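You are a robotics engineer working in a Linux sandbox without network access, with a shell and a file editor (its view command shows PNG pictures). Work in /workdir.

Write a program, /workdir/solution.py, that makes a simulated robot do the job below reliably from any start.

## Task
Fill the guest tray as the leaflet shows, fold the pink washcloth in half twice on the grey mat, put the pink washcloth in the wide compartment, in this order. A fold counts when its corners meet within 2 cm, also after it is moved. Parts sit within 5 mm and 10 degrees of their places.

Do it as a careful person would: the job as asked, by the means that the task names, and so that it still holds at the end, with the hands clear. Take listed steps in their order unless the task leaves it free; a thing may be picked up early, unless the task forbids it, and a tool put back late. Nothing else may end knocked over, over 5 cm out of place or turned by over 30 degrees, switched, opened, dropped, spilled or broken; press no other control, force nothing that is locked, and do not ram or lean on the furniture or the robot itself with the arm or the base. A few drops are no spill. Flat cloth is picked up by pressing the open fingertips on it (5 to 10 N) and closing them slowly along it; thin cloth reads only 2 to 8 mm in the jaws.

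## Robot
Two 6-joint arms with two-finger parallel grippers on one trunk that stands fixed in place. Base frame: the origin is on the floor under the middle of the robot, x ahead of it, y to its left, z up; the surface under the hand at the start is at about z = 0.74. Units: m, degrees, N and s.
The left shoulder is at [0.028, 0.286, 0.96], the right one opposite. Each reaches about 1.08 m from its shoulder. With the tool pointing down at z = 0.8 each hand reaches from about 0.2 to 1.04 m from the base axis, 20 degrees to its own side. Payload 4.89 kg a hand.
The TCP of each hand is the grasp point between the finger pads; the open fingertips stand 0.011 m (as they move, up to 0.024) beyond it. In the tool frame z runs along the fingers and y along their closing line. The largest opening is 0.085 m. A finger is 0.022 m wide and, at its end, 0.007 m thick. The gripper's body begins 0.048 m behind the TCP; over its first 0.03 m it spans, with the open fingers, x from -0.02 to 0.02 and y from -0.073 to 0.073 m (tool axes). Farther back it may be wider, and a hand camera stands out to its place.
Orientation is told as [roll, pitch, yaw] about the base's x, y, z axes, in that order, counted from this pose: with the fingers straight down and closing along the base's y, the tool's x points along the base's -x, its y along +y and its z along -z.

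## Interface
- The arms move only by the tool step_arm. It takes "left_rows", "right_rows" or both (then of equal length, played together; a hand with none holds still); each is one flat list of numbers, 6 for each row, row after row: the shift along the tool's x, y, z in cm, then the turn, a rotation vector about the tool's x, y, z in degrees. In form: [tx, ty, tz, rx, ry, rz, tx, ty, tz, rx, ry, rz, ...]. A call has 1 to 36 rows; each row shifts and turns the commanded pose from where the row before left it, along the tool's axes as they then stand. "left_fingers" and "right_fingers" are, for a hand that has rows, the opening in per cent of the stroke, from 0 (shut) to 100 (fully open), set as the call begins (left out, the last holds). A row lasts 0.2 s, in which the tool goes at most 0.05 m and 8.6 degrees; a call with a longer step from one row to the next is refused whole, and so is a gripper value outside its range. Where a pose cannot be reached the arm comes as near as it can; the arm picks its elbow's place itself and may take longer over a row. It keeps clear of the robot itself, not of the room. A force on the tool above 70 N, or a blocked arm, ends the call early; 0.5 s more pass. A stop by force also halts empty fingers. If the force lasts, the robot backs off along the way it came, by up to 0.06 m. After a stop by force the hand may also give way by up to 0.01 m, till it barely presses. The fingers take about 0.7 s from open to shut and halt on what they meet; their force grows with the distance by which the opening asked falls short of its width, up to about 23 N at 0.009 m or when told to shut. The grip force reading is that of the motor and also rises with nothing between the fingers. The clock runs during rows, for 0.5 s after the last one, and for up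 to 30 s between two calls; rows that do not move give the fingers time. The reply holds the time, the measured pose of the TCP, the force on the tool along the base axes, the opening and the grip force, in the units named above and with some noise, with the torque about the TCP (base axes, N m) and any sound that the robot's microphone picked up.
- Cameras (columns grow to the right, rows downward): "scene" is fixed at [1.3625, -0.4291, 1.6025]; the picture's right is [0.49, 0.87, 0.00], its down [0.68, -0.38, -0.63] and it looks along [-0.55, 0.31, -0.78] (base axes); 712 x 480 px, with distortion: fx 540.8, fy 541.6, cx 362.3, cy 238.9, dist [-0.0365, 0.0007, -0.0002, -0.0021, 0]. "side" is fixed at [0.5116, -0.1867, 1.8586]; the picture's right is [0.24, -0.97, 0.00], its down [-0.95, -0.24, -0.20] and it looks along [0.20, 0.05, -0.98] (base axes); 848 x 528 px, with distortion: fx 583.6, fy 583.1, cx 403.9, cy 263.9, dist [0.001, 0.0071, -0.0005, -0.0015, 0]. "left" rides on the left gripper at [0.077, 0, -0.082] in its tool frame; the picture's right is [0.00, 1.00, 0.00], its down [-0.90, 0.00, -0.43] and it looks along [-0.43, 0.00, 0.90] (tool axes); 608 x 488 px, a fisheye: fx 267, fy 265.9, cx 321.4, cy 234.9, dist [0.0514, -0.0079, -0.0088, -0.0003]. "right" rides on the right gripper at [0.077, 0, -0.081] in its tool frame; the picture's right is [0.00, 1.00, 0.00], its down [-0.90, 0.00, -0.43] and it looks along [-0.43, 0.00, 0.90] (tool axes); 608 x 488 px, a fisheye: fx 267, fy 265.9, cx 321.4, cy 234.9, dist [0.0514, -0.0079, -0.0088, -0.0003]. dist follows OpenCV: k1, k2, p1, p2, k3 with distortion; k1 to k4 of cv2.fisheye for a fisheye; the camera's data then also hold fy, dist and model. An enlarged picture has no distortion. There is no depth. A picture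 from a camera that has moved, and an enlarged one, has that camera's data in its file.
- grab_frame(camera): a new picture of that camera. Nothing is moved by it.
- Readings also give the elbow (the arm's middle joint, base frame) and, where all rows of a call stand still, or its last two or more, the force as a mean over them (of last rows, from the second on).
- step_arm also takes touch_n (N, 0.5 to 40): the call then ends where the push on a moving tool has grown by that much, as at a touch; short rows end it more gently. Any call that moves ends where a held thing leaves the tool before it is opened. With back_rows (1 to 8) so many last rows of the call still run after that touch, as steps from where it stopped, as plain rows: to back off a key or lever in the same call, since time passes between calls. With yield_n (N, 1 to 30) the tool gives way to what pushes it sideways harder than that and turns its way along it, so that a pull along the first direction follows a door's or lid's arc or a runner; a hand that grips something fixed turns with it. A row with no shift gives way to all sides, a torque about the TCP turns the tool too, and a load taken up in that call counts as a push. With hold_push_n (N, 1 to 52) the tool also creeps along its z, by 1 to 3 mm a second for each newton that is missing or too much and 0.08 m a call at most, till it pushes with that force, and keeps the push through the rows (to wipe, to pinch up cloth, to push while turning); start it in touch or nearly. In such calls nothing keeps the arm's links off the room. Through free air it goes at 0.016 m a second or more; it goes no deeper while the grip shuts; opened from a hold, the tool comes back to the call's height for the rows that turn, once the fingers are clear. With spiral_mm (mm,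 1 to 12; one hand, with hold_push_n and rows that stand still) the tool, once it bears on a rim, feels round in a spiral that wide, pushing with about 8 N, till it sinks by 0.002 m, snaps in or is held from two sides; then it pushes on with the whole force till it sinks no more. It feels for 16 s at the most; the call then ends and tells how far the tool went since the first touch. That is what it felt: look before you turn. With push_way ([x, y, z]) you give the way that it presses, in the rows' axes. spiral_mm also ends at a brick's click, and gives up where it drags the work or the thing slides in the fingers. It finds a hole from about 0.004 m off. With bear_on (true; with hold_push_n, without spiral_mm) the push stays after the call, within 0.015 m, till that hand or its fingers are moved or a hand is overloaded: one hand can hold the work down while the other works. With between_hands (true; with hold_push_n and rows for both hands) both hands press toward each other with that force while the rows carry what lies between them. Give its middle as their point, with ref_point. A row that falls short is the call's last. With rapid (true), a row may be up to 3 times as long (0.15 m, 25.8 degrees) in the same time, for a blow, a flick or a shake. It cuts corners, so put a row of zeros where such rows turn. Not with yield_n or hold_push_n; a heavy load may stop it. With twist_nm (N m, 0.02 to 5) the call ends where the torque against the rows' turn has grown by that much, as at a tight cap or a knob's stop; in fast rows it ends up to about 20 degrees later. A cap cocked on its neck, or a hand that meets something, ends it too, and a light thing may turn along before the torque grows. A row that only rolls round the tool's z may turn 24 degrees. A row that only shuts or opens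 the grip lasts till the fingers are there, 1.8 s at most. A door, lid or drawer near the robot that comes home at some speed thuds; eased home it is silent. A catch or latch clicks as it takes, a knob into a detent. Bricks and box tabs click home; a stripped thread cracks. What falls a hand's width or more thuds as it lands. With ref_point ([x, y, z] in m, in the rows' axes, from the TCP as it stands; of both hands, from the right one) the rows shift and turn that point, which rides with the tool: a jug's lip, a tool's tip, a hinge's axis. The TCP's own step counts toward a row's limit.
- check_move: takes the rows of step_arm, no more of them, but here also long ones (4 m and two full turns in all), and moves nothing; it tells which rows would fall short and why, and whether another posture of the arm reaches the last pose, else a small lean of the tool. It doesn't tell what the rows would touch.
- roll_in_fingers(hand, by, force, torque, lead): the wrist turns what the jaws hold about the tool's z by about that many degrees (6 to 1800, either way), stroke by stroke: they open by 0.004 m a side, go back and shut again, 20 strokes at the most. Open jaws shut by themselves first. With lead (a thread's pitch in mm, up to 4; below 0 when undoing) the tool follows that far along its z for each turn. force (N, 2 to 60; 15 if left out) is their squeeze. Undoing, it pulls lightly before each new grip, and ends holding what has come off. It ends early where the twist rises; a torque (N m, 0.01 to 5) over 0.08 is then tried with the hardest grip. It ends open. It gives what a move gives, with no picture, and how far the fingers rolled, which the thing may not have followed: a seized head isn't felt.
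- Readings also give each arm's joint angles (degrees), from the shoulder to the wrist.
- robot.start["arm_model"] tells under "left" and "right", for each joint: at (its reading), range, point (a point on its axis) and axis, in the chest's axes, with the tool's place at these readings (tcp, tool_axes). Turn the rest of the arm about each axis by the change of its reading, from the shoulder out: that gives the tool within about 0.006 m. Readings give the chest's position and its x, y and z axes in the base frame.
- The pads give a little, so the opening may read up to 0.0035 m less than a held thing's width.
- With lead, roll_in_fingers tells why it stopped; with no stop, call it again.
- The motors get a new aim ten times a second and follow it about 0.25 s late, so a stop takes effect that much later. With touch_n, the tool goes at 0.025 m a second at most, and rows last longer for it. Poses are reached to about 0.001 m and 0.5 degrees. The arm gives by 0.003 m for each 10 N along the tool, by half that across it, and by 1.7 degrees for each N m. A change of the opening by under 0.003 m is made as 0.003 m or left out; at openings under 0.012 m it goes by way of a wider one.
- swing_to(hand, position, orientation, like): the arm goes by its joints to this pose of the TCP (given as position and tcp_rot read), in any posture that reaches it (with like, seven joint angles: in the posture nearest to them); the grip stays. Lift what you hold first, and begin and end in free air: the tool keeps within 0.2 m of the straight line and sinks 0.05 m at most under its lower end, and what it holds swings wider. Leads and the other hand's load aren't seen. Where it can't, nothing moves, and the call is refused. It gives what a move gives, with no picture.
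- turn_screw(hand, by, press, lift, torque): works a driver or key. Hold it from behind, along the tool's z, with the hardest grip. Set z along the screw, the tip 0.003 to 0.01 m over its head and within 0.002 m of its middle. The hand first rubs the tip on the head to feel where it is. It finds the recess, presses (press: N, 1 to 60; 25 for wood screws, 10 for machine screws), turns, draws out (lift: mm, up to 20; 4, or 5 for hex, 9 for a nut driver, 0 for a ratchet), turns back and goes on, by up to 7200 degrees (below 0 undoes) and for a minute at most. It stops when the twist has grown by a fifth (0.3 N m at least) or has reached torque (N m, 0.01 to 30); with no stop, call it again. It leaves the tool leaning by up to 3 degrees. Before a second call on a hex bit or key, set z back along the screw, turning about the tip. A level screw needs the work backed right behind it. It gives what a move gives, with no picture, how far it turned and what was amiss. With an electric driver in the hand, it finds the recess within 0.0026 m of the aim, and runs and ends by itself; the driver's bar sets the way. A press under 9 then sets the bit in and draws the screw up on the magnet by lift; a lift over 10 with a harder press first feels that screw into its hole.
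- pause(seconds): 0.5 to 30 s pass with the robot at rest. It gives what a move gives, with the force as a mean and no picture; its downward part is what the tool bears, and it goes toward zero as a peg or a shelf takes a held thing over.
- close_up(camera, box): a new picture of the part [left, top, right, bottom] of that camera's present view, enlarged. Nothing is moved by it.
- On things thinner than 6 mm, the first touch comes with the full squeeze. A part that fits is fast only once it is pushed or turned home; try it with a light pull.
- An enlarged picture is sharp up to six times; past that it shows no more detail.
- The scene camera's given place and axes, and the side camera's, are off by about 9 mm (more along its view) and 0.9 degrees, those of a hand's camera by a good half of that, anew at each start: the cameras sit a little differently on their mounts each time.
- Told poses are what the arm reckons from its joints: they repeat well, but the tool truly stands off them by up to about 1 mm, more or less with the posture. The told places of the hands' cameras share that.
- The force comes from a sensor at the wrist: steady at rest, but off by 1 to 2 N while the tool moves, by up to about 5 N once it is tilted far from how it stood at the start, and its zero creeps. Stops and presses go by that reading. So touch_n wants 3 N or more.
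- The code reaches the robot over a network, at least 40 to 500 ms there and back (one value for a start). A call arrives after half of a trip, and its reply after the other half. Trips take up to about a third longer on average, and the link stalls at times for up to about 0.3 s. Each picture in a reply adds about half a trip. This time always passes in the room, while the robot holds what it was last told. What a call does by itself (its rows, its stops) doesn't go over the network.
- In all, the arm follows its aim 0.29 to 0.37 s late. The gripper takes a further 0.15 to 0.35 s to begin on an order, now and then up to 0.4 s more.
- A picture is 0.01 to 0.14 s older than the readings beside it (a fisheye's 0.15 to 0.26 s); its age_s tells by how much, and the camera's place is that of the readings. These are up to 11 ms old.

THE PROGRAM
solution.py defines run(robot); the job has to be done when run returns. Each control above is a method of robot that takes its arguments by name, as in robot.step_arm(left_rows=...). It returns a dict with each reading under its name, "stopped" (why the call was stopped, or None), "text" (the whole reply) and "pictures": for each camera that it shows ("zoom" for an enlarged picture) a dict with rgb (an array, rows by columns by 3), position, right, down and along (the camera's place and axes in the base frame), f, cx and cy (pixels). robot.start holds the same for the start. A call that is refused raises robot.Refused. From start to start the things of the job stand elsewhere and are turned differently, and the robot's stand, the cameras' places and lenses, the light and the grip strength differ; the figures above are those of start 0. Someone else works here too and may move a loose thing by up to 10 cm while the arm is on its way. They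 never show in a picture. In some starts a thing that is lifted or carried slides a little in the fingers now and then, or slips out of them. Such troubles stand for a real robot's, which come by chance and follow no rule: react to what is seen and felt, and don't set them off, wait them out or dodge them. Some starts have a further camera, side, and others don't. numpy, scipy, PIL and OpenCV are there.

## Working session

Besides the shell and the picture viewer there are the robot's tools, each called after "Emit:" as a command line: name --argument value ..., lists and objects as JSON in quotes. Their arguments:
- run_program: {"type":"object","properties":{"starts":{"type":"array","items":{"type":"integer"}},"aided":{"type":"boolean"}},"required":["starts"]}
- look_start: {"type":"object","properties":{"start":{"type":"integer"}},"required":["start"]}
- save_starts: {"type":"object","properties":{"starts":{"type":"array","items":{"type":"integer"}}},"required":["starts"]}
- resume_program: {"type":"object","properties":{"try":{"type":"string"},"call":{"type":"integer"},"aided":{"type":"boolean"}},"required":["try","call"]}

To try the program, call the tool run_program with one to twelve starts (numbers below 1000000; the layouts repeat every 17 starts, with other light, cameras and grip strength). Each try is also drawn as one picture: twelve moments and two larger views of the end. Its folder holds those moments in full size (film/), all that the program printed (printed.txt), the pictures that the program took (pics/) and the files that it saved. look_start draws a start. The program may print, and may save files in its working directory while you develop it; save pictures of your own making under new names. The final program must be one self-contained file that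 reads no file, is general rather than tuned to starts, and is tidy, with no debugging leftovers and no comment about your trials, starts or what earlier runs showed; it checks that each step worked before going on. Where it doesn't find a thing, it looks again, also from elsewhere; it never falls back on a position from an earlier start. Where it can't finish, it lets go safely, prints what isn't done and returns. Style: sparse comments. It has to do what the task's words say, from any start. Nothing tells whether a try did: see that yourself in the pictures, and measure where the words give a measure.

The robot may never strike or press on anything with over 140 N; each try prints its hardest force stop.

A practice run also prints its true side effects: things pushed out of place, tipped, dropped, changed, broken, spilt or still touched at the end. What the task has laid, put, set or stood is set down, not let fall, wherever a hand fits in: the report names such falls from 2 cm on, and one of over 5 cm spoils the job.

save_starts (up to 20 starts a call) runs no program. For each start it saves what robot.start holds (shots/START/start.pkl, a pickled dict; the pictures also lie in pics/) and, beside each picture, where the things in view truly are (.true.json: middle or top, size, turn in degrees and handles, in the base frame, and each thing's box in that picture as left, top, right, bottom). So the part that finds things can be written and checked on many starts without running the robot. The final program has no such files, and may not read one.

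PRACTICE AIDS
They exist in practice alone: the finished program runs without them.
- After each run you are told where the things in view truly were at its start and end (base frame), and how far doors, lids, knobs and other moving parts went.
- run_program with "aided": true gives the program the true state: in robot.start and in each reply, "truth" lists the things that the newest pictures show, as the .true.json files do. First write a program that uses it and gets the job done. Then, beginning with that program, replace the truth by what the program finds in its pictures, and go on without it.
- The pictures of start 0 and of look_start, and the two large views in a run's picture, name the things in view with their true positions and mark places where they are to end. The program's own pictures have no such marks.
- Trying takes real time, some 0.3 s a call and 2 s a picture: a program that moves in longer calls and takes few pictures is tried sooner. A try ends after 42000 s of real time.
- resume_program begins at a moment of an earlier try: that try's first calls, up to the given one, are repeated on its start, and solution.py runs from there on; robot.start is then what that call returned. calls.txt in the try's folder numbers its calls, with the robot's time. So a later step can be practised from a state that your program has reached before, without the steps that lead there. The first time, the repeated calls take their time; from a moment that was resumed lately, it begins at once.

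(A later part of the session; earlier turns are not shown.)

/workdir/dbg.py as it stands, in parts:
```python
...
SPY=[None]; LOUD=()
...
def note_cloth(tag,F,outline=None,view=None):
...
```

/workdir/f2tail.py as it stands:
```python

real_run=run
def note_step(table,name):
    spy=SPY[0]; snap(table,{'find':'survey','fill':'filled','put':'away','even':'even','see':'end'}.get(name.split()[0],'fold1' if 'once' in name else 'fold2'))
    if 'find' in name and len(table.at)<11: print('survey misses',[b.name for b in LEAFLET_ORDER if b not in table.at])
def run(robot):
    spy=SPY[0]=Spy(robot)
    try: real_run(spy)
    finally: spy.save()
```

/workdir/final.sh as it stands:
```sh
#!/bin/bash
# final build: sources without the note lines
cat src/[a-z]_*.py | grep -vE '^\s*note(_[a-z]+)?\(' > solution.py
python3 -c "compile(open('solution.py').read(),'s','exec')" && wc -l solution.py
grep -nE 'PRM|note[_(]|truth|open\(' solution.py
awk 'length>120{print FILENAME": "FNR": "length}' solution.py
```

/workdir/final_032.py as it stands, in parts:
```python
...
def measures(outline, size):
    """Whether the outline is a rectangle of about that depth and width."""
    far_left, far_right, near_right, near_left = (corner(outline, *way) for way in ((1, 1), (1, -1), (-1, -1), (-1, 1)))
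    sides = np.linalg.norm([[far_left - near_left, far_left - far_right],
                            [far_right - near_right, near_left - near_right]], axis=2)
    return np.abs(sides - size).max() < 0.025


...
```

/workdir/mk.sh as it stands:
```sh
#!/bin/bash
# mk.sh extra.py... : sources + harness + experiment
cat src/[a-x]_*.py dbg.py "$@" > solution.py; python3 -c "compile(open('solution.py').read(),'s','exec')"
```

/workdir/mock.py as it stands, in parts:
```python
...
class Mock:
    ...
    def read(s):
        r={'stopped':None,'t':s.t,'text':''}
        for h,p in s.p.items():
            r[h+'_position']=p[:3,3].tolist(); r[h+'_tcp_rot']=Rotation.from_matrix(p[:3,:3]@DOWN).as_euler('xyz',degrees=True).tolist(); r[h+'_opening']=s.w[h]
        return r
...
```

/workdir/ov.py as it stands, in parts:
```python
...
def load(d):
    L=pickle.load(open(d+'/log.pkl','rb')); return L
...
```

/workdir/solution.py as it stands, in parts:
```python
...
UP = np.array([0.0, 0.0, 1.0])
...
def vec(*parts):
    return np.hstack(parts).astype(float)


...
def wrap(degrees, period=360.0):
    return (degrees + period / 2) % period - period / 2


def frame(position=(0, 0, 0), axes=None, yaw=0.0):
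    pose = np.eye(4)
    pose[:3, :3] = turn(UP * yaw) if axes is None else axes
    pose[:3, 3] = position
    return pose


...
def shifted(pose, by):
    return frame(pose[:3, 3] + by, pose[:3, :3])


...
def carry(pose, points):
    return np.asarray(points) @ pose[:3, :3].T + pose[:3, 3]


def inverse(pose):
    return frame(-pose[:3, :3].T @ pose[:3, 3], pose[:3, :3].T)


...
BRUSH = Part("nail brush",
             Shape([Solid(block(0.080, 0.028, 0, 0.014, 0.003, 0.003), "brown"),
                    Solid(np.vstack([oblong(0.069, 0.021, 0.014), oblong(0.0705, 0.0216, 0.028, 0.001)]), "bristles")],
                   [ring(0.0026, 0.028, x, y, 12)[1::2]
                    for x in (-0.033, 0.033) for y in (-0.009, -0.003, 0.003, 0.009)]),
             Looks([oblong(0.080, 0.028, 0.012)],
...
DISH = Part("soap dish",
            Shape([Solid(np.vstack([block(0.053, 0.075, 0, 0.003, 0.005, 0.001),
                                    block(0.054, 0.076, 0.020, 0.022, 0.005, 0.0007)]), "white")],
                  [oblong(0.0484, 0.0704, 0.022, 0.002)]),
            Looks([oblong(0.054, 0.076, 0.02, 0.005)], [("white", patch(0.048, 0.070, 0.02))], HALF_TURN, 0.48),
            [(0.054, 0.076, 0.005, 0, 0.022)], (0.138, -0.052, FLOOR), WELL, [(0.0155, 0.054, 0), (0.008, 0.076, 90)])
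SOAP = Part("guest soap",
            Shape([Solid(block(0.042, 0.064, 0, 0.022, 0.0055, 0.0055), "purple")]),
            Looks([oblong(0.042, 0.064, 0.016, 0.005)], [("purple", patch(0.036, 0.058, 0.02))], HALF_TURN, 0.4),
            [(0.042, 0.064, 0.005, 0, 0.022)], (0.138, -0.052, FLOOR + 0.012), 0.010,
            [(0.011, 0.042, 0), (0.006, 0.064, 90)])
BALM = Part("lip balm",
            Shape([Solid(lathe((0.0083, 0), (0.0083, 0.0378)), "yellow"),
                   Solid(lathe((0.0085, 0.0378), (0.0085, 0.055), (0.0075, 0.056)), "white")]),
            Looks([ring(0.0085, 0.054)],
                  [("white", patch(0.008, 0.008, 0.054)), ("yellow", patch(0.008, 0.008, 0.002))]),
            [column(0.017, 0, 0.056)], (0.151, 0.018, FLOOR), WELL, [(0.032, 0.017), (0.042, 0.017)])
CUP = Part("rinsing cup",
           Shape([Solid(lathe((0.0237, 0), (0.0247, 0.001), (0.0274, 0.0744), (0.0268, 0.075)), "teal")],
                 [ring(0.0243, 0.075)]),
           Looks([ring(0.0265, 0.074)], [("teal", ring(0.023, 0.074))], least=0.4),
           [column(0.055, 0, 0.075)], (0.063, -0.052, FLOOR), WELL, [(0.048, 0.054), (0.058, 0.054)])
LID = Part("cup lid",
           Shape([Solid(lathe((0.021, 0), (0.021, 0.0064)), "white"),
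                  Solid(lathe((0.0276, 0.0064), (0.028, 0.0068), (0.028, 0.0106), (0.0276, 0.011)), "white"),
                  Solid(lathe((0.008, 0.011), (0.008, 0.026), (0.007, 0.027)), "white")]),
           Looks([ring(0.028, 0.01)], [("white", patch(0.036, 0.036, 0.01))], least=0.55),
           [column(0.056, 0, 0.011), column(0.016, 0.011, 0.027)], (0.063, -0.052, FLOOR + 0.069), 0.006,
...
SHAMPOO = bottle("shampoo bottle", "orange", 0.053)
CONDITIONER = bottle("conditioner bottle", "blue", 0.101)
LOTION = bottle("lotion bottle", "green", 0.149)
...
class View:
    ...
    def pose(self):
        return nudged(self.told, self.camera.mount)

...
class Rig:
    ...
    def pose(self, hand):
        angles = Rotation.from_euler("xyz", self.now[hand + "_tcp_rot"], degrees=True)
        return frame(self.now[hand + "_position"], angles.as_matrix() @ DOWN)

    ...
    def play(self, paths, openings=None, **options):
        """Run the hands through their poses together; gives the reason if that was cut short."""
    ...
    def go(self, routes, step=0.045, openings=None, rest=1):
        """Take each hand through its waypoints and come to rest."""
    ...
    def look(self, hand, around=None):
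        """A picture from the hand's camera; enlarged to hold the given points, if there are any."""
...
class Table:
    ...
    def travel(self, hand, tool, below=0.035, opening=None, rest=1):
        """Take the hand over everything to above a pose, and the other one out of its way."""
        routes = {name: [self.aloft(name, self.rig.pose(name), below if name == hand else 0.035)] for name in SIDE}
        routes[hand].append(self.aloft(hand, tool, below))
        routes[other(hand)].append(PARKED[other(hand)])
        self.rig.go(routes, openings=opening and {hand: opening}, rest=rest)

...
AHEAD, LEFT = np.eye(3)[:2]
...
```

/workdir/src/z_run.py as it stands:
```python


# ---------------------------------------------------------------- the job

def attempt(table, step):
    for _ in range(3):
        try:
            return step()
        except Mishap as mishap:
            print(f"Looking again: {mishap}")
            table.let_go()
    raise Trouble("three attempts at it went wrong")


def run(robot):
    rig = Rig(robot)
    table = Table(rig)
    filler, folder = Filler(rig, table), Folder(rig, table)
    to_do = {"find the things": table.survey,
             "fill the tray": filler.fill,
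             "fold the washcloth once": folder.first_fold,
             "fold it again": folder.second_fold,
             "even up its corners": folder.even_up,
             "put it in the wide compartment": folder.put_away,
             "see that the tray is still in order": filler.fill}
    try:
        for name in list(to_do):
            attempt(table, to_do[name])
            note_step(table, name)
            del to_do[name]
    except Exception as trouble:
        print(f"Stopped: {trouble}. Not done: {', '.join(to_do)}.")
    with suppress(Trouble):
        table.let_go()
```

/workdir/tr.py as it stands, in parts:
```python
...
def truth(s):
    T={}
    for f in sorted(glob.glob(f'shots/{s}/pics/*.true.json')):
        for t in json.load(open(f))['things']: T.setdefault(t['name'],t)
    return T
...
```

View /workdir/runs/032_start1713/film.png

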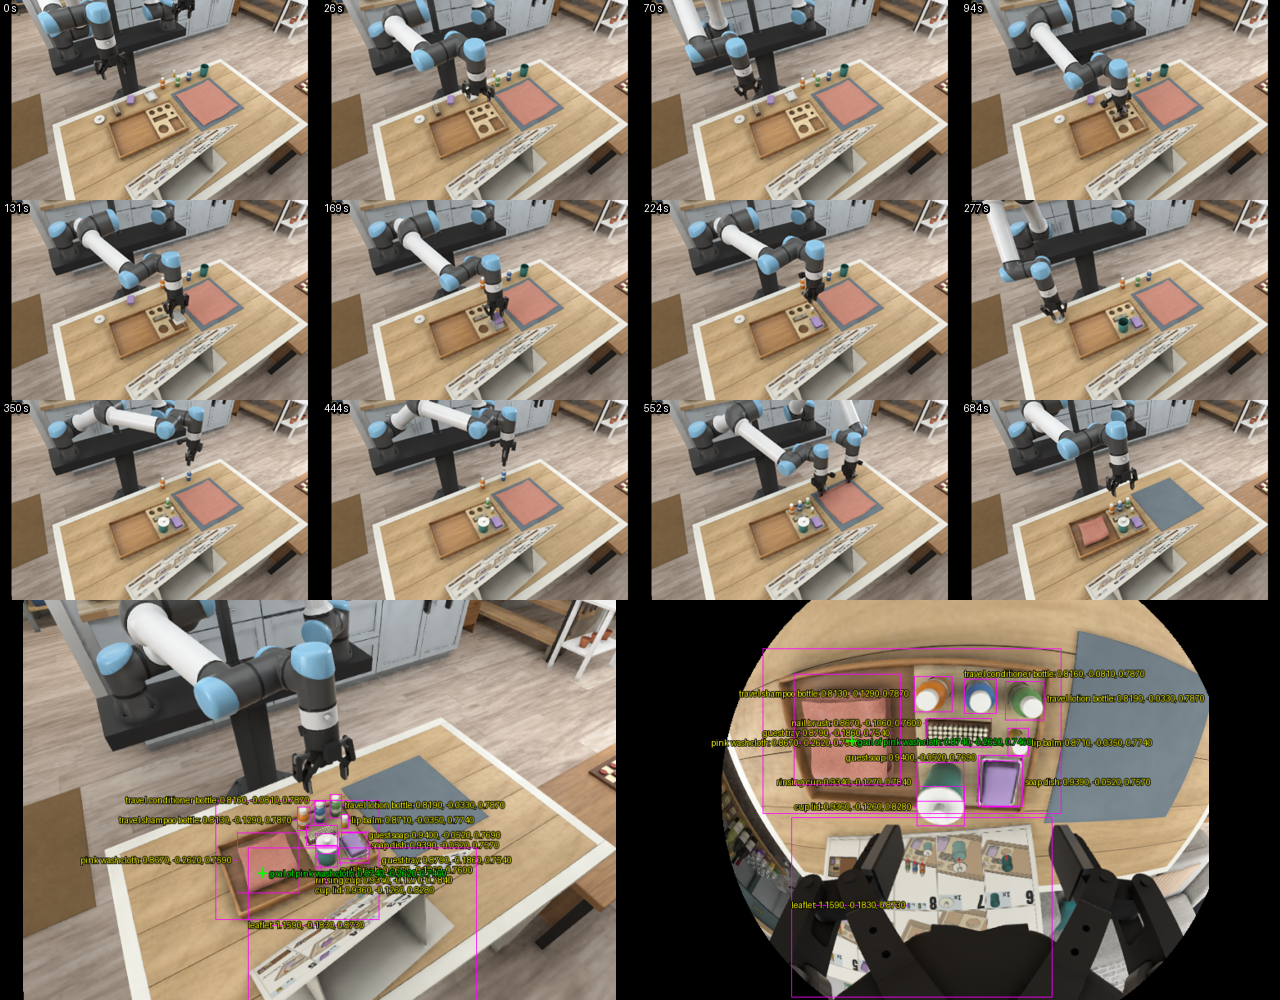

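```bash
cd /workdir && cat > m032.txt <<'E'
1707 .878 -.219 -85 | .953 -.266 .787 .957 -.314 .787 .961 -.362 .787 .902 -.297 .76 .909 -.368 .774 .833 -.287 .784 .838 -.361 .757 .838 -.361 .769 .833 -.286 .828 | -85 -85 -85 | .789 -.211 .758 .793 -.213 .753 .8 -.215 .749 .803 -.209 .77
1708 .917 -.224 -92 | .986 -.278 .787 .984 -.326 .787 .982 -.375 .787 .932 -.303 .76 .93 -.375 .774 .863 -.286 .784 .861 -.36 .757 .862 -.359 .769 .865 -.285 .828 | -92 -92 -92 | .839 -.2 .759 .837 -.196 .754 .844 -.194 .749 .849 -.199 .768
1709 .901 -.318 -81 | .978 -.36 .787 .986 -.407 .787 .993 -.454 .787 .93 -.393 .76 .941 -.465 .774 .86 -.387 .784 .871 -.461 .757 .871 -.461 .769 .861 -.388 .828 | 99 -81 -81 | .82 -.309 .757 .824 -.308 .753 .831 -.309 .749 .834 -.312 .77
1710 .843 -.342 88 | .775 -.286 .787 .776 -.239 .787 .778 -.191 .787 .829 -.263 .76 .83 -.19 .774 .898 -.28 .784 .9 -.205 .757 .899 -.205 .769 .898 -.28 .828 | -91 -91 -92 | .759 -.474 .758 .763 -.475 .753 .771 -.471 .749 .771 -.472 .77
1711 .905 -.27 -88 | .977 -.32 .787 .979 -.369 .787 .979 -.417 .787 .926 -.347 .76 .928 -.42 .774 .855 -.334 .784 .857 -.409 .757 .857 -.408 .769 .855 -.333 .828 | -88 92 92 | .824 -.253 .756 .83 -.258 .754 .838 -.259 .749 .836 -.254 .769
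1712 .904 -.24 87 | .838 -.183 .787 .839 -.135 .787 .843 -.087 .787 .891 -.16 .76 .894 -.087 .774 .959 -.18 .784 .963 -.104 .757 .963 -.105 .769 .959 -.18 .828 | -93 -93 -93 | .821 -.37 .757 .823 -.369 .752 .831 -.373 .749 .831 -.374 .77
1713 .879 -.186 86 | .813 -.129 .787 .816 -.081 .787 .819 -.033 .787 .867 -.106 .76 .871 -.035 .774 .934 -.127 .784 .939 -.052 .757 .94 -.052 .769 .936 -.126 .828 | 87 87 -94 | .792 -.316 .758 .801 -.316 .753 .808 -.318 .749 .803 -.317 .769
1714 .883 -.198 -85 | .957 -.245 .787 .962 -.293 .787 .966 -.34 .787 .908 -.276 .76 .915 -.348 .774 .838 -.266 .784 .844 -.341 .757 .843 -.34 .769 .837 -.265 .828 | -85 -85 95 | .798 -.186 .758 .799 -.186 .753 .809 -.186 .749 .807 -.186 .769
1715 .92 -.279 72 | .869 -.207 .787 .884 -.162 .787 .899 -.116 .787 .927 -.198 .76 .949 -.13 .774 .988 -.234 .784 1.012 -.164 .757 1.011 -.164 .769 .989 -.234 .828 | 73 -108 -107 | .804 -.389 .76 .805 -.394 .753 .814 -.394 .749 .815 -.391 .769
1716 .897 -.133 -91 | .966 -.187 .787 .964 -.235 .787 .963 -.283 .787 .913 -.213 .76 .911 -.284 .774 .844 -.194 .784 .842 -.27 .757 .842 -.27 .769 .844 -.195 .828 | 89 -91 -91 | .813 -.116 .757 .82 -.119 .754 .828 -.117 .749 .827 -.116 .769
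1717 .858 -.238 -85 | .932 -.285 .787 .937 -.334 .787 .94 -.381 .787 .882 -.316 .76 .888 -.387 .774 .812 -.306 .784 .817 -.379 .757 .816 -.379 .769 .812 -.305 .828 | -85 -86 -85 | .782 -.228 .76 .781 -.232 .754 .785 -.228 .749 .795 -.227 .77
1718 .908 -.192 -92 | .976 -.247 .787 .975 -.296 .787 .973 -.343 .787 .924 -.271 .76 .921 -.344 .774 .855 -.253 .784 .853 -.327 .757 .851 -.328 .769 .855 -.253 .828 | -92 -92 88 | .829 -.172 .757 .83 -.173 .752 .84 -.177 .749 .84 -.173 .77
E
cat > meas.py <<'E'
import sys,numpy as np
exec(open('solution.py').read())
P=[SHAMPOO,CONDITIONER,LOTION,BRUSH,BALM,CUP,DISH,SOAP,LID]
for l in open(sys.argv[1]):
    a,b,c,d=(np.array(x.split(),float) for x in l.split('|'))
    T=frame((a[1],a[2],.74),yaw=a[3]); b=b.reshape(-1,3); d=d.reshape(4,3)*1e3
    e=[np.linalg.norm(carry(T@p.seat,p.middle)-x)*1e3 for p,x in zip(P,b)]
    D=np.linalg.norm(d[:,None]-d[None],axis=2); H=np.linalg.norm(d[:,None,:2]-d[None,:,:2],axis=2)
    print(int(a[0]),'parts max %.1f mm, %.0f deg'%(max(e),np.abs(wrap(c-a[3],180)).max()),'| corners flat %.0f, 3D max %.0f'%(H.max(),D.max()),'| fold1 pairs %.0f %.0f fold2 pairs %.0f %.0f'%(D[0,3],D[1,2],D[0,1],D[2,3]),'| from centroid %.0f'%np.linalg.norm(d-d.mean(0),axis=1).max())
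E
python3 meas.py m032.txt; sed -n 1,5p runs/032_start1713/calls.txt; grep -n -i "left the tool" runs/032_start1713/calls.txt
```

```text
1707 parts max 1.6 mm, 0 deg | corners flat 14, 3D max 22 | fold1 pairs 19 8 fold2 pairs 7 22 | from centroid 15
1708 parts max 2.2 mm, 0 deg | corners flat 12, 3D max 20 | fold1 pairs 13 9 fold2 pairs 7 20 | from centroid 13
1709 parts max 1.6 mm, 0 deg | corners flat 14, 3D max 21 | fold1 pairs 19 8 fold2 pairs 6 21 | from centroid 15
1710 parts max 1.4 mm, 1 deg | corners flat 12, 3D max 21 | fold1 pairs 17 10 fold2 pairs 6 21 | from centroid 14
1711 parts max 1.9 mm, 0 deg | corners flat 15, 3D max 21 | fold1 pairs 18 9 fold2 pairs 8 21 | from centroid 13
1712 parts max 1.3 mm, 0 deg | corners flat 11, 3D max 21 | fold1 pairs 17 9 fold2 pairs 5 21 | from centroid 14
1713 parts max 1.5 mm, 1 deg | corners flat 16, 3D max 21 | fold1 pairs 16 8 fold2 pairs 10 21 | from centroid 12
1714 parts max 1.6 mm, 0 deg | corners flat 11, 3D max 20 | fold1 pairs 14 11 fold2 pairs 5 20 | from centroid 12
1715 parts max 1.6 mm, 1 deg | corners flat 11, 3D max 20 | fold1 pairs 14 10 fold2 pairs 9 20 | from centroid 13
1716 parts max 1.4 mm, 0 deg | corners flat 15, 3D max 20 | fold1 pairs 18 10 fold2 pairs 8 20 | from centroid 13
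1717 parts max 2.4 mm, 1 deg | corners flat 15, 3D max 23 | fold1 pairs 16 8 fold2 pairs 7 23 | from centroid 15
1718 parts max 2.1 mm, 0 deg | corners flat 12, 3D max 21 | fold1 pairs 17 11 fold2 pairs 5 21 | from centroid 14
1 3.1 s step_arm
2 3.5 s grab_frame
3 4.2 s grab_frame
4 7.2 s step_arm
5 7.7 s grab_frame
```

```bash
cd /workdir
for s in 101 103 106; do echo == $s; grep -E ' (shut|down|open|away|up|stroke|glance) ' runs/031_start$s/notes.txt | cut -c1-150; done; ls runs/031_start101
```

```text
== 101
[33] t90 brush down 0.002 
[51] t124 dish down -0.000 
[69] t154 soap down -0.001 
[87] t186 balm down 0.014 
[106] t225 cup down 0.000 
[126] t259 lid down -0.001 
[144] t298 lotio down 0.000 
[162] t336 condi down 0.000 
[180] t373 shamp down -0.000 
[187] t393 glance (-130 121 6) (-123 -138 6) (140 -134 6) (132 126 6) top 9 est (-130 121) (-122 -139) (140 -135) (133 125)
[189] t400 glance (-130 121 6) (-123 -138 6) (140 -134 6) (132 126 6) top 9 est (-130 120) (-123 70) (-80 70) (-80 118)
[190] t400 glance (-130 121 6) (-123 -138 6) (140 -134 6) (132 126 6) top 9 est (-118 -89) (-122 -140) (-71 -139) (-71 -89)
[193] t407 shut (-113 120 7) (-107 -138 8) (129 -135 6) (121 124 6) top 20 l(-111 99 5) w4.5 F[3, 0, 9] r(-105 -120 4) w4.5 F[4, 1, 8]
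[195] t411 glance (-197 136 118) (-197 -121 121) (-9 -126 6) (-11 133 6) top 132 est (-63 127) (-63 80) (-7 80) (-9 132)
[196] t411 glance (-197 136 118) (-197 -121 121) (-9 -126 6) (-11 133 6) top 132 est (-63 -69) (-63 -128) (-8 -127) (-6 -69)
[197] t415 down (-53 125 22) (-45 -132 23) (-9 -126 6) (-12 133 6) top 34 l(-50 104 21) w3.9 F[-1, 1, 1] r(-43 -114 20) w4.5 F[2, 2, 2]
[200] t420 open (-10 126 16) (-8 -132 20) (-9 -126 6) (-12 133 6) top 20 l(-24 104 25) w59.9 F[-2, 0, 1] r(-17 -114 25) w60.5 F[2, 1, 2]
[201] t422 away (-9 126 16) (-8 -132 19) (-9 -126 6) (-12 133 6) top 20 l(-24 104 115) w59.9 F[-2, 1, 0] r(-18 -114 115) w60.5 F[2, 1, 2]
[203] t428 glance (-9 126 16) (-8 -132 19) (-9 -126 6) (-12 133 6) top 20 est (-136 129) (-135 -137) (-4 -136) (-7 131)
[211] t443 shut (-16 104 35) (-8 -132 20) (-9 -126 6) (-33 119 11) top 38 l(-67 86 7) w8.4 F[-3, 2, 7]
[214] t448 glance (-11 21 143) (-8 -129 19) (-9 -124 6) (-31 41 128) top 143 est (-87 -85) (-87 -128) (-7 -130) (-9 -85)
[215] t450 down (-14 -61 52) (-7 -129 19) (-9 -124 6) (-31 -45 31) top 55 SPREAD 87 l(-69 -74 31) w8.4 F[-1, 1, 0]
[218] t454 open (-8 -132 21) (-6 -129 14) (-9 -124 6) (-12 -124 26) top 37 SPREAD 8 l(-69 -102 37) w66.4 F[-1, 1, 0]
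[219] t457 away (-8 -132 21) (-6 -129 14) (-9 -124 6) (-12 -124 26) top 37 SPREAD 8 l(-70 -100 127) w66.4 F[-1, 1, 0]
[221] t459 glance (-8 -132 21) (-6 -129 14) (-9 -124 6) (-12 -124 26) top 37 SPREAD 8 est (-134 -4) (-137 -130) (-8 -131) (4 1)
[225] t468 glance (-8 -132 21) (-6 -129 14) (-9 -124 6) (-12 -124 26) top 37 SPREAD 8 est (-134 -5) (-136 -131) (-5 -132) (10 0)
[233] t484 shut (-16 -103 23) (-17 -98 10) (-20 -100 6) (-23 -81 66) top 66 SPREAD 23 r(-54 -80 12) w14.0 F[-1, -3, 8]
[234] t487 up (-19 -72 174) (-22 -68 162) (-26 -64 151) (-28 -57 220) top 219 SPREAD 17 r(-56 -48 165) w11.5 F[2, 0, 1]
[237] t498 down (-49 -51 41) (-55 -29 26) (-50 -37 14) (-30 -54 79) top 78 SPREAD 35 r(-28 -13 32) w10.9 F[2, 1, 1]
[240] t502 open (-87 -55 29) (-87 -54 13) (-81 -50 9) (-73 -58 35) top 37 SPREAD 14 r(-54 -13 36) w58.0 F[2, 1, 1]
[241] t504 away (-87 -57 19) (-87 -56 13) (-80 -50 9) (-74 -59 29) top 36 SPREAD 13 r(-54 -13 126) w58.0 F[2, 1, 1]
[243] t510 glance (-87 -57 19) (-87 -56 13) (-80 -50 9) (-74 -59 29) top 36 SPREAD 13 est (-87 74) (-87 -64) (48 -67) (47 73)
STATE away call 243
== 103
[33] t90 brush down 0.000 
[51] t124 dish down -0.000 
[78] t163 soap down -0.000 
[96] t199 balm down -0.000 
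[114] t233 cup down 0.001 
[132] t264 lid down -0.001 
[150] t302 lotio down 0.000 
[168] t338 condi down 0.001 
[186] t375 shamp down 0.000 
[193] t395 glance (-130 120 6) (-129 -139 6) (134 -140 6) (132 120 6) top 9 est (-128 120) (-127 -138) (134 -140) (134 118)
[195] t401 glance (-130 120 6) (-129 -139 6) (134 -140 6) (132 120 6) top 9 est (-129 119) (-123 70) (-77 71) (-77 117)
[196] t401 glance (-130 120 6) (-129 -139 6) (134 -140 6) (132 120 6) top 9 est (-124 -88) (-127 -139) (-77 -138) (-78 -88)
[199] t408 shut (-112 120 9) (-111 -138 8) (126 -139 6) (119 120 6) top 20 l(-110 99 5) w4.8 F[4, 0, 8] r(-109 -119 5) w4.8 F[4, 0, 7]
[201] t411 glance (-197 136 120) (-196 -123 119) (-9 -125 6) (-12 134 6) top 131 est (-63 128) (-63 79) (-9 80) (-11 132)
[202] t411 glance (-197 136 120) (-196 -123 119) (-9 -125 6) (-12 134 6) top 131 est (-63 -69) (-63 -127) (-7 -126) (-5 -69)
[203] t415 down (-53 125 24) (-46 -132 22) (-8 -125 6) (-13 134 6) top 34 l(-51 104 20) w4.5 F[0, 0, 0] r(-44 -113 21) w4.5 F[1, 1, 0]
[206] t420 open (-6 125 16) (-10 -132 19) (-8 -125 6) (-13 134 6) top 20 l(-25 105 25) w60.5 F[0, 0, -1] r(-19 -113 26) w60.5 F[0, 1, 0]
[207] t423 away (-6 125 16) (-10 -132 19) (-8 -125 6) (-13 134 6) top 20 l(-24 105 115) w60.5 F[0, 0, -1] r(-18 -113 115) w60.5 F[1, 1, 0]
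[209] t429 glance (-6 125 16) (-10 -132 19) (-8 -125 6) (-13 134 6) top 20 est (-133 128) (-136 -136) (-7 -135) (-3 132)
[217] t443 shut (-16 120 20) (-10 -132 19) (-8 -125 6) (-35 124 6) top 30 l(-62 87 8) w8.0 F[-1, 1, 7]
[220] t448 glance (-11 34 133) (-8 -129 19) (-8 -122 6) (-35 47 122) top 143 est (-83 -85) (-83 -126) (-9 -128) (-10 -84)
[221] t451 down (-9 -50 40) (-8 -128 18) (-8 -122 6) (-35 -37 31) top 53 SPREAD 94 l(-62 -72 30) w7.7 F[0, 1, 0]
[224] t455 open (-3 -131 21) (-7 -132 13) (-8 -122 6) (-11 -126 26) top 37 SPREAD 10 l(-62 -100 37) w65.9 F[0, 0, 0]
[225] t457 away (-3 -131 21) (-7 -132 13) (-8 -122 6) (-11 -126 26) top 37 SPREAD 10 l(-62 -100 126) w65.9 F[0, 0, 0]
[227] t460 glance (-3 -131 21) (-7 -132 13) (-8 -122 6) (-11 -126 26) top 37 SPREAD 10 est (-132 -4) (-137 -130) (-3 -130) (4 0)
[231] t469 glance (-3 -131 21) (-7 -132 13) (-8 -122 6) (-11 -126 26) top 37 SPREAD 10 est (-133 -2) (-138 -129) (-1 -131) (8 1)
[239] t484 shut (-9 -108 28) (-19 -105 18) (-16 -96 16) (-17 -78 66) top 66 SPREAD 31 r(-49 -78 12) w17.9 F[1, -4, 7]
[240] t489 up (-10 -69 181) (-16 -68 167) (-18 -59 166) (-22 -48 219) top 218 SPREAD 24 r(-52 -44 164) w12.8 F[2, 0, -1]
[243] t500 down (-53 -55 50) (-50 -47 29) (-50 -32 15) (-25 -50 83) top 82 SPREAD 30 r(-29 -13 32) w12.0 F[1, 0, 0]
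[246] t504 open (-86 -59 37) (-88 -53 34) (-81 -52 9) (-75 -54 42) top 44 SPREAD 13 r(-52 -13 37) w57.9 F[1, 0, 0]
[247] t507 away (-89 -62 19) (-93 -55 11) (-80 -52 9) (-79 -57 28) top 37 SPREAD 14 r(-53 -13 127) w57.9 F[1, 1, 0]
[249] t512 glance (-89 -62 19) (-93 -55 11) (-80 -52 9) (-79 -57 28) top 37 SPREAD 14 est (-91 74) (-93 -60) (46 -61) (41 77)
STATE away call 249
== 106
[33] t94 brush down 0.001 
[68] t167 dish down 0.000 
[86] t199 soap down -0.000 
[104] t238 balm down 0.001 
[122] t275 cup down 0.001 
[140] t308 lid down -0.000 
[175] t383 lotio down 0.000 
[193] t424 condi down 0.000 
[211] t464 shamp down 0.000 
[218] t484 glance (-139 127 6) (-128 -133 6) (135 -126 6) (124 134 6) top 8 est (-138 127) (-128 -132) (134 -126) (125 134)
[220] t491 glance (-139 127 6) (-128 -133 6) (135 -126 6) (124 134 6) top 8 est (-139 126) (-132 77) (-87 78) (-87 125)
[221] t491 glance (-139 127 6) (-128 -133 6) (135 -126 6) (124 134 6) top 8 est (-126 -82) (-129 -134) (-78 -132) (-78 -82)
[224] t499 shut (-121 125 8) (-110 -133 8) (126 -125 6) (111 133 6) top 20 l(-120 106 5) w4.3 F[6, -1, 8] r(-109 -114 5) w4.3 F[6, -1, 8]
[226] t503 glance (-196 135 120) (-197 -123 118) (-10 -126 6) (-11 133 6) top 130 est (-63 128) (-63 81) (-9 81) (-11 132)
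[227] t503 glance (-196 135 120) (-197 -123 118) (-10 -126 6) (-11 133 6) top 130 est (-63 -70) (-63 -126) (-9 -125) (-6 -70)
[228] t507 down (-54 125 22) (-47 -133 22) (-10 -126 6) (-11 133 7) top 34 l(-52 107 19) w4.3 F[0, 0, 1] r(-45 -114 21) w4.3 F[1, 0, -1]
[231] t512 open (-7 125 16) (-13 -132 20) (-10 -126 6) (-11 133 6) top 21 l(-26 107 25) w60.4 F[0, 1, 0] r(-20 -113 26) w60.4 F[0, -1, 0]
[232] t514 away (-7 125 17) (-13 -132 19) (-10 -126 6) (-11 133 6) top 20 l(-26 107 114) w60.4 F[0, 1, -1] r(-19 -113 116) w60.4 F[1, 0, -1]
[234] t520 glance (-7 125 17) (-13 -132 19) (-10 -126 6) (-11 133 6) top 20 est (-136 131) (-139 -133) (-10 -134) (-5 132)
[242] t538 shut (-17 117 14) (-13 -132 19) (-10 -126 6) (-37 123 6) top 30 l(-64 87 7) w7.9 F[0, 0, 8]
[245] t544 glance (-12 36 127) (-12 -130 19) (-9 -124 6) (-33 48 122) top 143 est (-85 -83) (-85 -124) (-13 -128) (-15 -82)
[246] t546 down (-12 -51 37) (-12 -130 19) (-9 -124 6) (-31 -39 33) top 53 SPREAD 92 l(-67 -72 29) w7.6 F[1, 1, 0]
[249] t551 open (-8 -132 22) (-10 -130 14) (-9 -124 6) (-14 -125 26) top 38 SPREAD 9 l(-67 -101 36) w65.5 F[0, 1, 0]
[250] t553 away (-8 -132 22) (-10 -130 14) (-9 -124 6) (-14 -125 26) top 38 SPREAD 9 l(-66 -101 125) w65.5 F[1, 0, -1]
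[252] t556 glance (-8 -132 22) (-10 -130 14) (-9 -124 6) (-14 -125 26) top 38 SPREAD 9 est (-133 -1) (-140 -128) (-9 -130) (4 0)
[256] t566 glance (-8 -132 22) (-10 -130 14) (-9 -124 6) (-14 -125 26) top 38 SPREAD 9 est (-134 -1) (-141 -129) (-7 -132) (8 0)
[264] t583 shut (-17 -105 42) (-31 -108 24) (-20 -97 16) (-23 -73 68) top 68 SPREAD 35 r(-56 -77 13) w18.4 F[-2, -4, 8]
[265] t586 up (-19 -75 191) (-28 -75 168) (-18 -62 164) (-23 -54 219) top 218 SPREAD 21 r(-57 -45 164) w16.3 F[0, -1, -1]
[268] t598 down (-49 -53 54) (-56 -44 33) (-54 -35 18) (-22 -50 84) top 83 SPREAD 35 r(-28 -12 31) w13.2 F[2, -1, -1]
[271] t602 open (-85 -57 36) (-88 -55 31) (-79 -59 9) (-74 -57 42) top 43 SPREAD 13 r(-51 -13 36) w58.0 F[1, -1, -1]
[272] t605 away (-87 -60 19) (-89 -59 12) (-79 -60 9) (-77 -58 30) top 36 SPREAD 12 r(-52 -13 126) w58.0 F[1, -1, -2]
[274] t610 glance (-87 -60 19) (-89 -59 12) (-79 -60 9) (-77 -58 30) top 36 SPREAD 12 est (-92 72) (-91 -62) (46 -70) (46 70)
STATE away call 274
calls.txt
film
film.png
log.pkl
notes.txt
pics
printed.txt
solution.py
state_away.py
state_even.py
state_filled.py
state_fold1.py
state_fold2.py
state_survey.py
```

```bash
cd /workdir && python3 - <<'E'
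import pickle,cv2,numpy as np
D=pickle.load(open('lastlooks.pkl','rb'))
d,l=D[-11]; print(d,[t for t in l['truth'] if 'wash' in t['name']])
im=l['pic']['rgb']; print(im.shape); cv2.imwrite('tmp.png',im[...,::-1])
E
```

```text
runs/031_start101 [{'name': 'pink washcloth', 'centre': [0.877, -0.052, 0.758], 'corners': [[0.813, 0.016, 0.752], [0.81, -0.113, 0.759], [0.94, -0.122, 0.759], [0.94, 0.008, 0.753]], 'top_z': 0.776, 'own_corners': [[0.81, -0.113, 0.759], [0.81, -0.112, 0.753], [0.817, -0.106, 0.749], [0.823, -0.116, 0.769]], 'lies_open': 0.27}]
(608, 608, 3)
```

View /workdir/tmp.png

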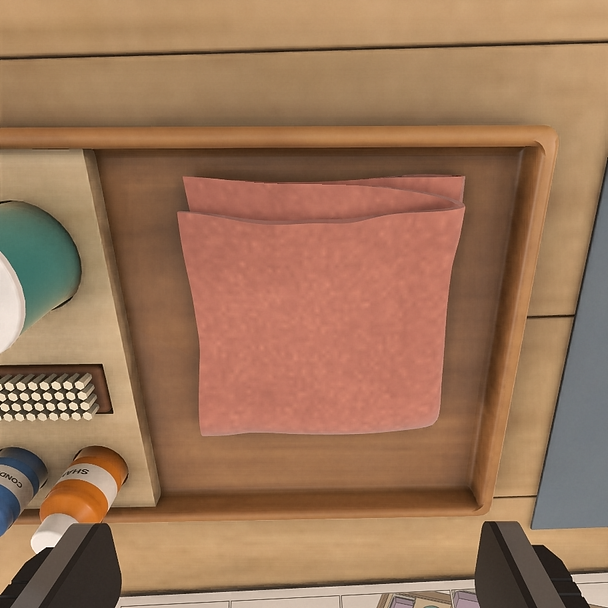

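```bash
cd /workdir && cat > z1.py <<'E'
import glob,re,numpy as np
R=[]
for d in sorted(glob.glob('runs/0[23]*')):
    try: T=open(d+'/notes.txt').read().split('\n')
    except: continue
    n=0
    for l in T:
        m=re.match(r'\[\d+\] t\d+ (away|stroke|pat\w*) ',l)
        if not m or 'SPREAD' not in l: continue
        c=np.array([[int(x) for x in g] for g in re.findall(r'[ ]\((-?\d+) (-?\d+) (-?\d+)\)',l)][:4])[[2,1,0,3]]
        tray=c[0,2]>=8 and c[0,0]<-45; r=c-c[0]
        o,la=(-r[:,0],-r[:,1]) if tray else (-r[:,1],r[:,0])
        D=np.linalg.norm(c[:,None]-c[None],axis=2); H=np.linalg.norm(c[:,None,:2]-c[None,:,:2],axis=2).max()
        R.append((D.max(),D[0,3],H,d[5:],m[1],int(tray),o[1:].tolist(),la[1:].tolist(),r[1:,2].tolist()))
R.sort(); print(len(R),'3D percentiles',np.percentile([r[0] for r in R],[0,5,25,50,75]).round(1))
for r in R[:22]: print('%.1f %.1f %.0f'%r[:3],*r[3:])
A=np.array([r[6]+r[7]+r[8] for r in R if r[2]<26 and r[8][2]<30])
for lo in range(-24,12,4):
    k=(A[:,2]-A[:,1]>=lo)&(A[:,2]-A[:,1]<lo+4)
    if k.any(): print('L4-L3 out',lo,k.sum(),'z',A[k,6:].mean(0).round(1),'min',A[k,8].min())
for lo in range(-20,20,4):
    k=(A[:,2]>=lo)&(A[:,2]<lo+4)
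    if k.any(): print('L4-L1 out',lo,k.sum(),'z',A[k,6:].mean(0).round(1),'min',A[k,8].min())
for lo in range(-16,16,4):
    k=(A[:,5]-A[:,4]>=lo)&(A[:,5]-A[:,4]<lo+4)
    if k.any(): print('L4-L3 lat',lo,k.sum(),'z',A[k,6:].mean(0).round(1),'min',A[k,8].min())
E
python3 z1.py
```

```text
217 3D percentiles [18.1 19.5 20.6 22.2 24.9]
18.1 18.0 15 029_start63 away 1 [7, 15, 0] [-1, -2, 0] [5, 10, 18]
18.5 18.5 13 029_start56 pat 0 [5, 13, 4] [3, 0, -2] [7, 12, 18]
18.5 18.5 13 028_start56 away 0 [6, 10, 4] [3, 9, 2] [6, 11, 18]
19.1 19.1 10 031_start102 away 0 [4, 9, -1] [-1, 1, 1] [7, 14, 19]
19.1 19.1 12 029_start69 away 0 [2, 10, -2] [1, 1, 0] [7, 14, 19]
19.2 18.4 14 030_start57 stroke 0 [7, 12, -2] [1, 0, -3] [7, 15, 18]
19.2 19.2 8 029_start70 pat 0 [4, 5, -3] [0, 2, 0] [6, 12, 19]
19.3 19.3 11 030_start90 away 0 [8, 11, 1] [-4, -2, -3] [6, 14, 19]
19.4 19.4 12 030_start86 stroke 0 [7, 12, 4] [-6, -3, -6] [6, 12, 18]
19.4 19.4 11 030_start90 stroke 0 [8, 10, -1] [-4, -2, -4] [7, 16, 19]
19.4 19.4 11 030_start90 stroke 0 [8, 10, -1] [-4, -2, -4] [7, 16, 19]
19.5 19.5 11 028_start75 away 0 [8, 6, -3] [1, 6, 3] [7, 12, 19]
19.6 19.6 14 029_start66 pat 0 [3, 14, 5] [2, -1, -6] [7, 13, 18]
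19.6 17.2 16 029_start46 away 1 [8, 16, 2] [-1, -3, 2] [5, 11, 17]
19.6 19.6 11 030_start89 away 0 [5, 11, 0] [-1, -3, -5] [8, 15, 19]
19.7 19.7 10 031_start104 away 0 [5, 5, -5] [4, 2, 1] [8, 14, 19]
19.7 19.7 12 029_start70 away 0 [6, 12, 5] [0, 2, -1] [6, 11, 19]
19.7 19.7 13 030_start86 stroke 0 [9, 12, 2] [-6, -5, -5] [6, 13, 19]
19.7 19.7 13 030_start90 stroke 0 [11, 11, -2] [-5, -3, -5] [6, 15, 19]
19.9 19.9 12 030_start86 away 0 [7, 12, 5] [-6, -3, -7] [6, 12, 18]
20.0 20.0 10 031_start97 away 0 [10, 10, 1] [-1, 1, 0] [7, 15, 20]
20.0 20.0 10 031_start104 stroke 0 [7, 10, 1] [3, 2, 0] [7, 14, 20]
L4-L3 out -24 2 z [11.5 16.5 19.5] min 19
L4-L3 out -20 3 z [ 6.7 13.  19. ] min 18
L4-L3 out -16 35 z [ 7.1 13.7 20. ] min 17
L4-L3 out -12 105 z [ 7.1 13.3 19.8] min 17
L4-L3 out -8 49 z [ 6.2 11.9 19.5] min 17
L4-L3 out -4 7 z [ 5.7 12.1 20.1] min 19
L4-L1 out -16 7 z [ 7.3 13.6 20.7] min 18
L4-L1 out -12 12 z [ 7.6 14.6 21.4] min 19
L4-L1 out -8 26 z [ 8.  13.9 20.6] min 19
L4-L1 out -4 40 z [ 6.8 13.6 20. ] min 18
L4-L1 out 0 44 z [ 6.6 13.2 19.9] min 17
L4-L1 out 4 41 z [ 6.8 12.4 19.3] min 17
L4-L1 out 8 23 z [ 6.  11.8 18.1] min 17
L4-L1 out 12 7 z [ 5.6 10.4 18.1] min 17
L4-L1 out 16 1 z [ 8. 11. 18.] min 18
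L4-L3 lat -12 6 z [ 7.7 14.5 20.5] min 20
L4-L3 lat -8 47 z [ 6.8 13.  20.1] min 17
L4-L3 lat -4 91 z [ 6.9 13.4 19.6] min 17
L4-L3 lat 0 44 z [ 6.9 12.2 19.5] min 17
L4-L3 lat 4 12 z [ 6.1 11.8 19.8] min 17
L4-L3 lat 8 1 z [10. 16. 20.] min 20
```

```bash
cd /workdir && cat > f4tail.py <<'E'

def press_trials(table,F):
    rig=table.rig; spy=SPY[0]; hand='right'
    for inset,force,slide in ((.008,8,0),(.022,20,0),(.035,8,.02)):
        rig.look(hand)
        c=carry(inverse(F.axes),np.array(spy.truth['pink washcloth']['own_corners']))[3]
        at=vec(c[0]+inset,c[1]+min(inset,.02),.034)
        tool=F.tool(hand,at,-AHEAD,0,.004,True)
        table.travel(hand,tool,opening=.004)
        rig.go({hand:[shifted(tool,UP*.03),tool]},.02)
        rig.play({hand:[rig.pose(hand)]*10},hold_push_n=force)
        if slide:
            p=rig.pose(hand); rig.play({hand:[shifted(p,-F.axes[:3,0]*slide*s) for s in np.linspace(0,1,8)]},hold_push_n=2)
        rig.go({hand:[shifted(rig.pose(hand),UP*.12)]},.02,rest=4); rig.look(hand)
        note_cloth('stroke',F)
class Folder(Folder):
    def put_away(self):
        super().put_away(); press_trials(self.table,self)
E
./mk.sh src/z_run.py f2tail.py f4tail.py
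```

```text
(no output)
```

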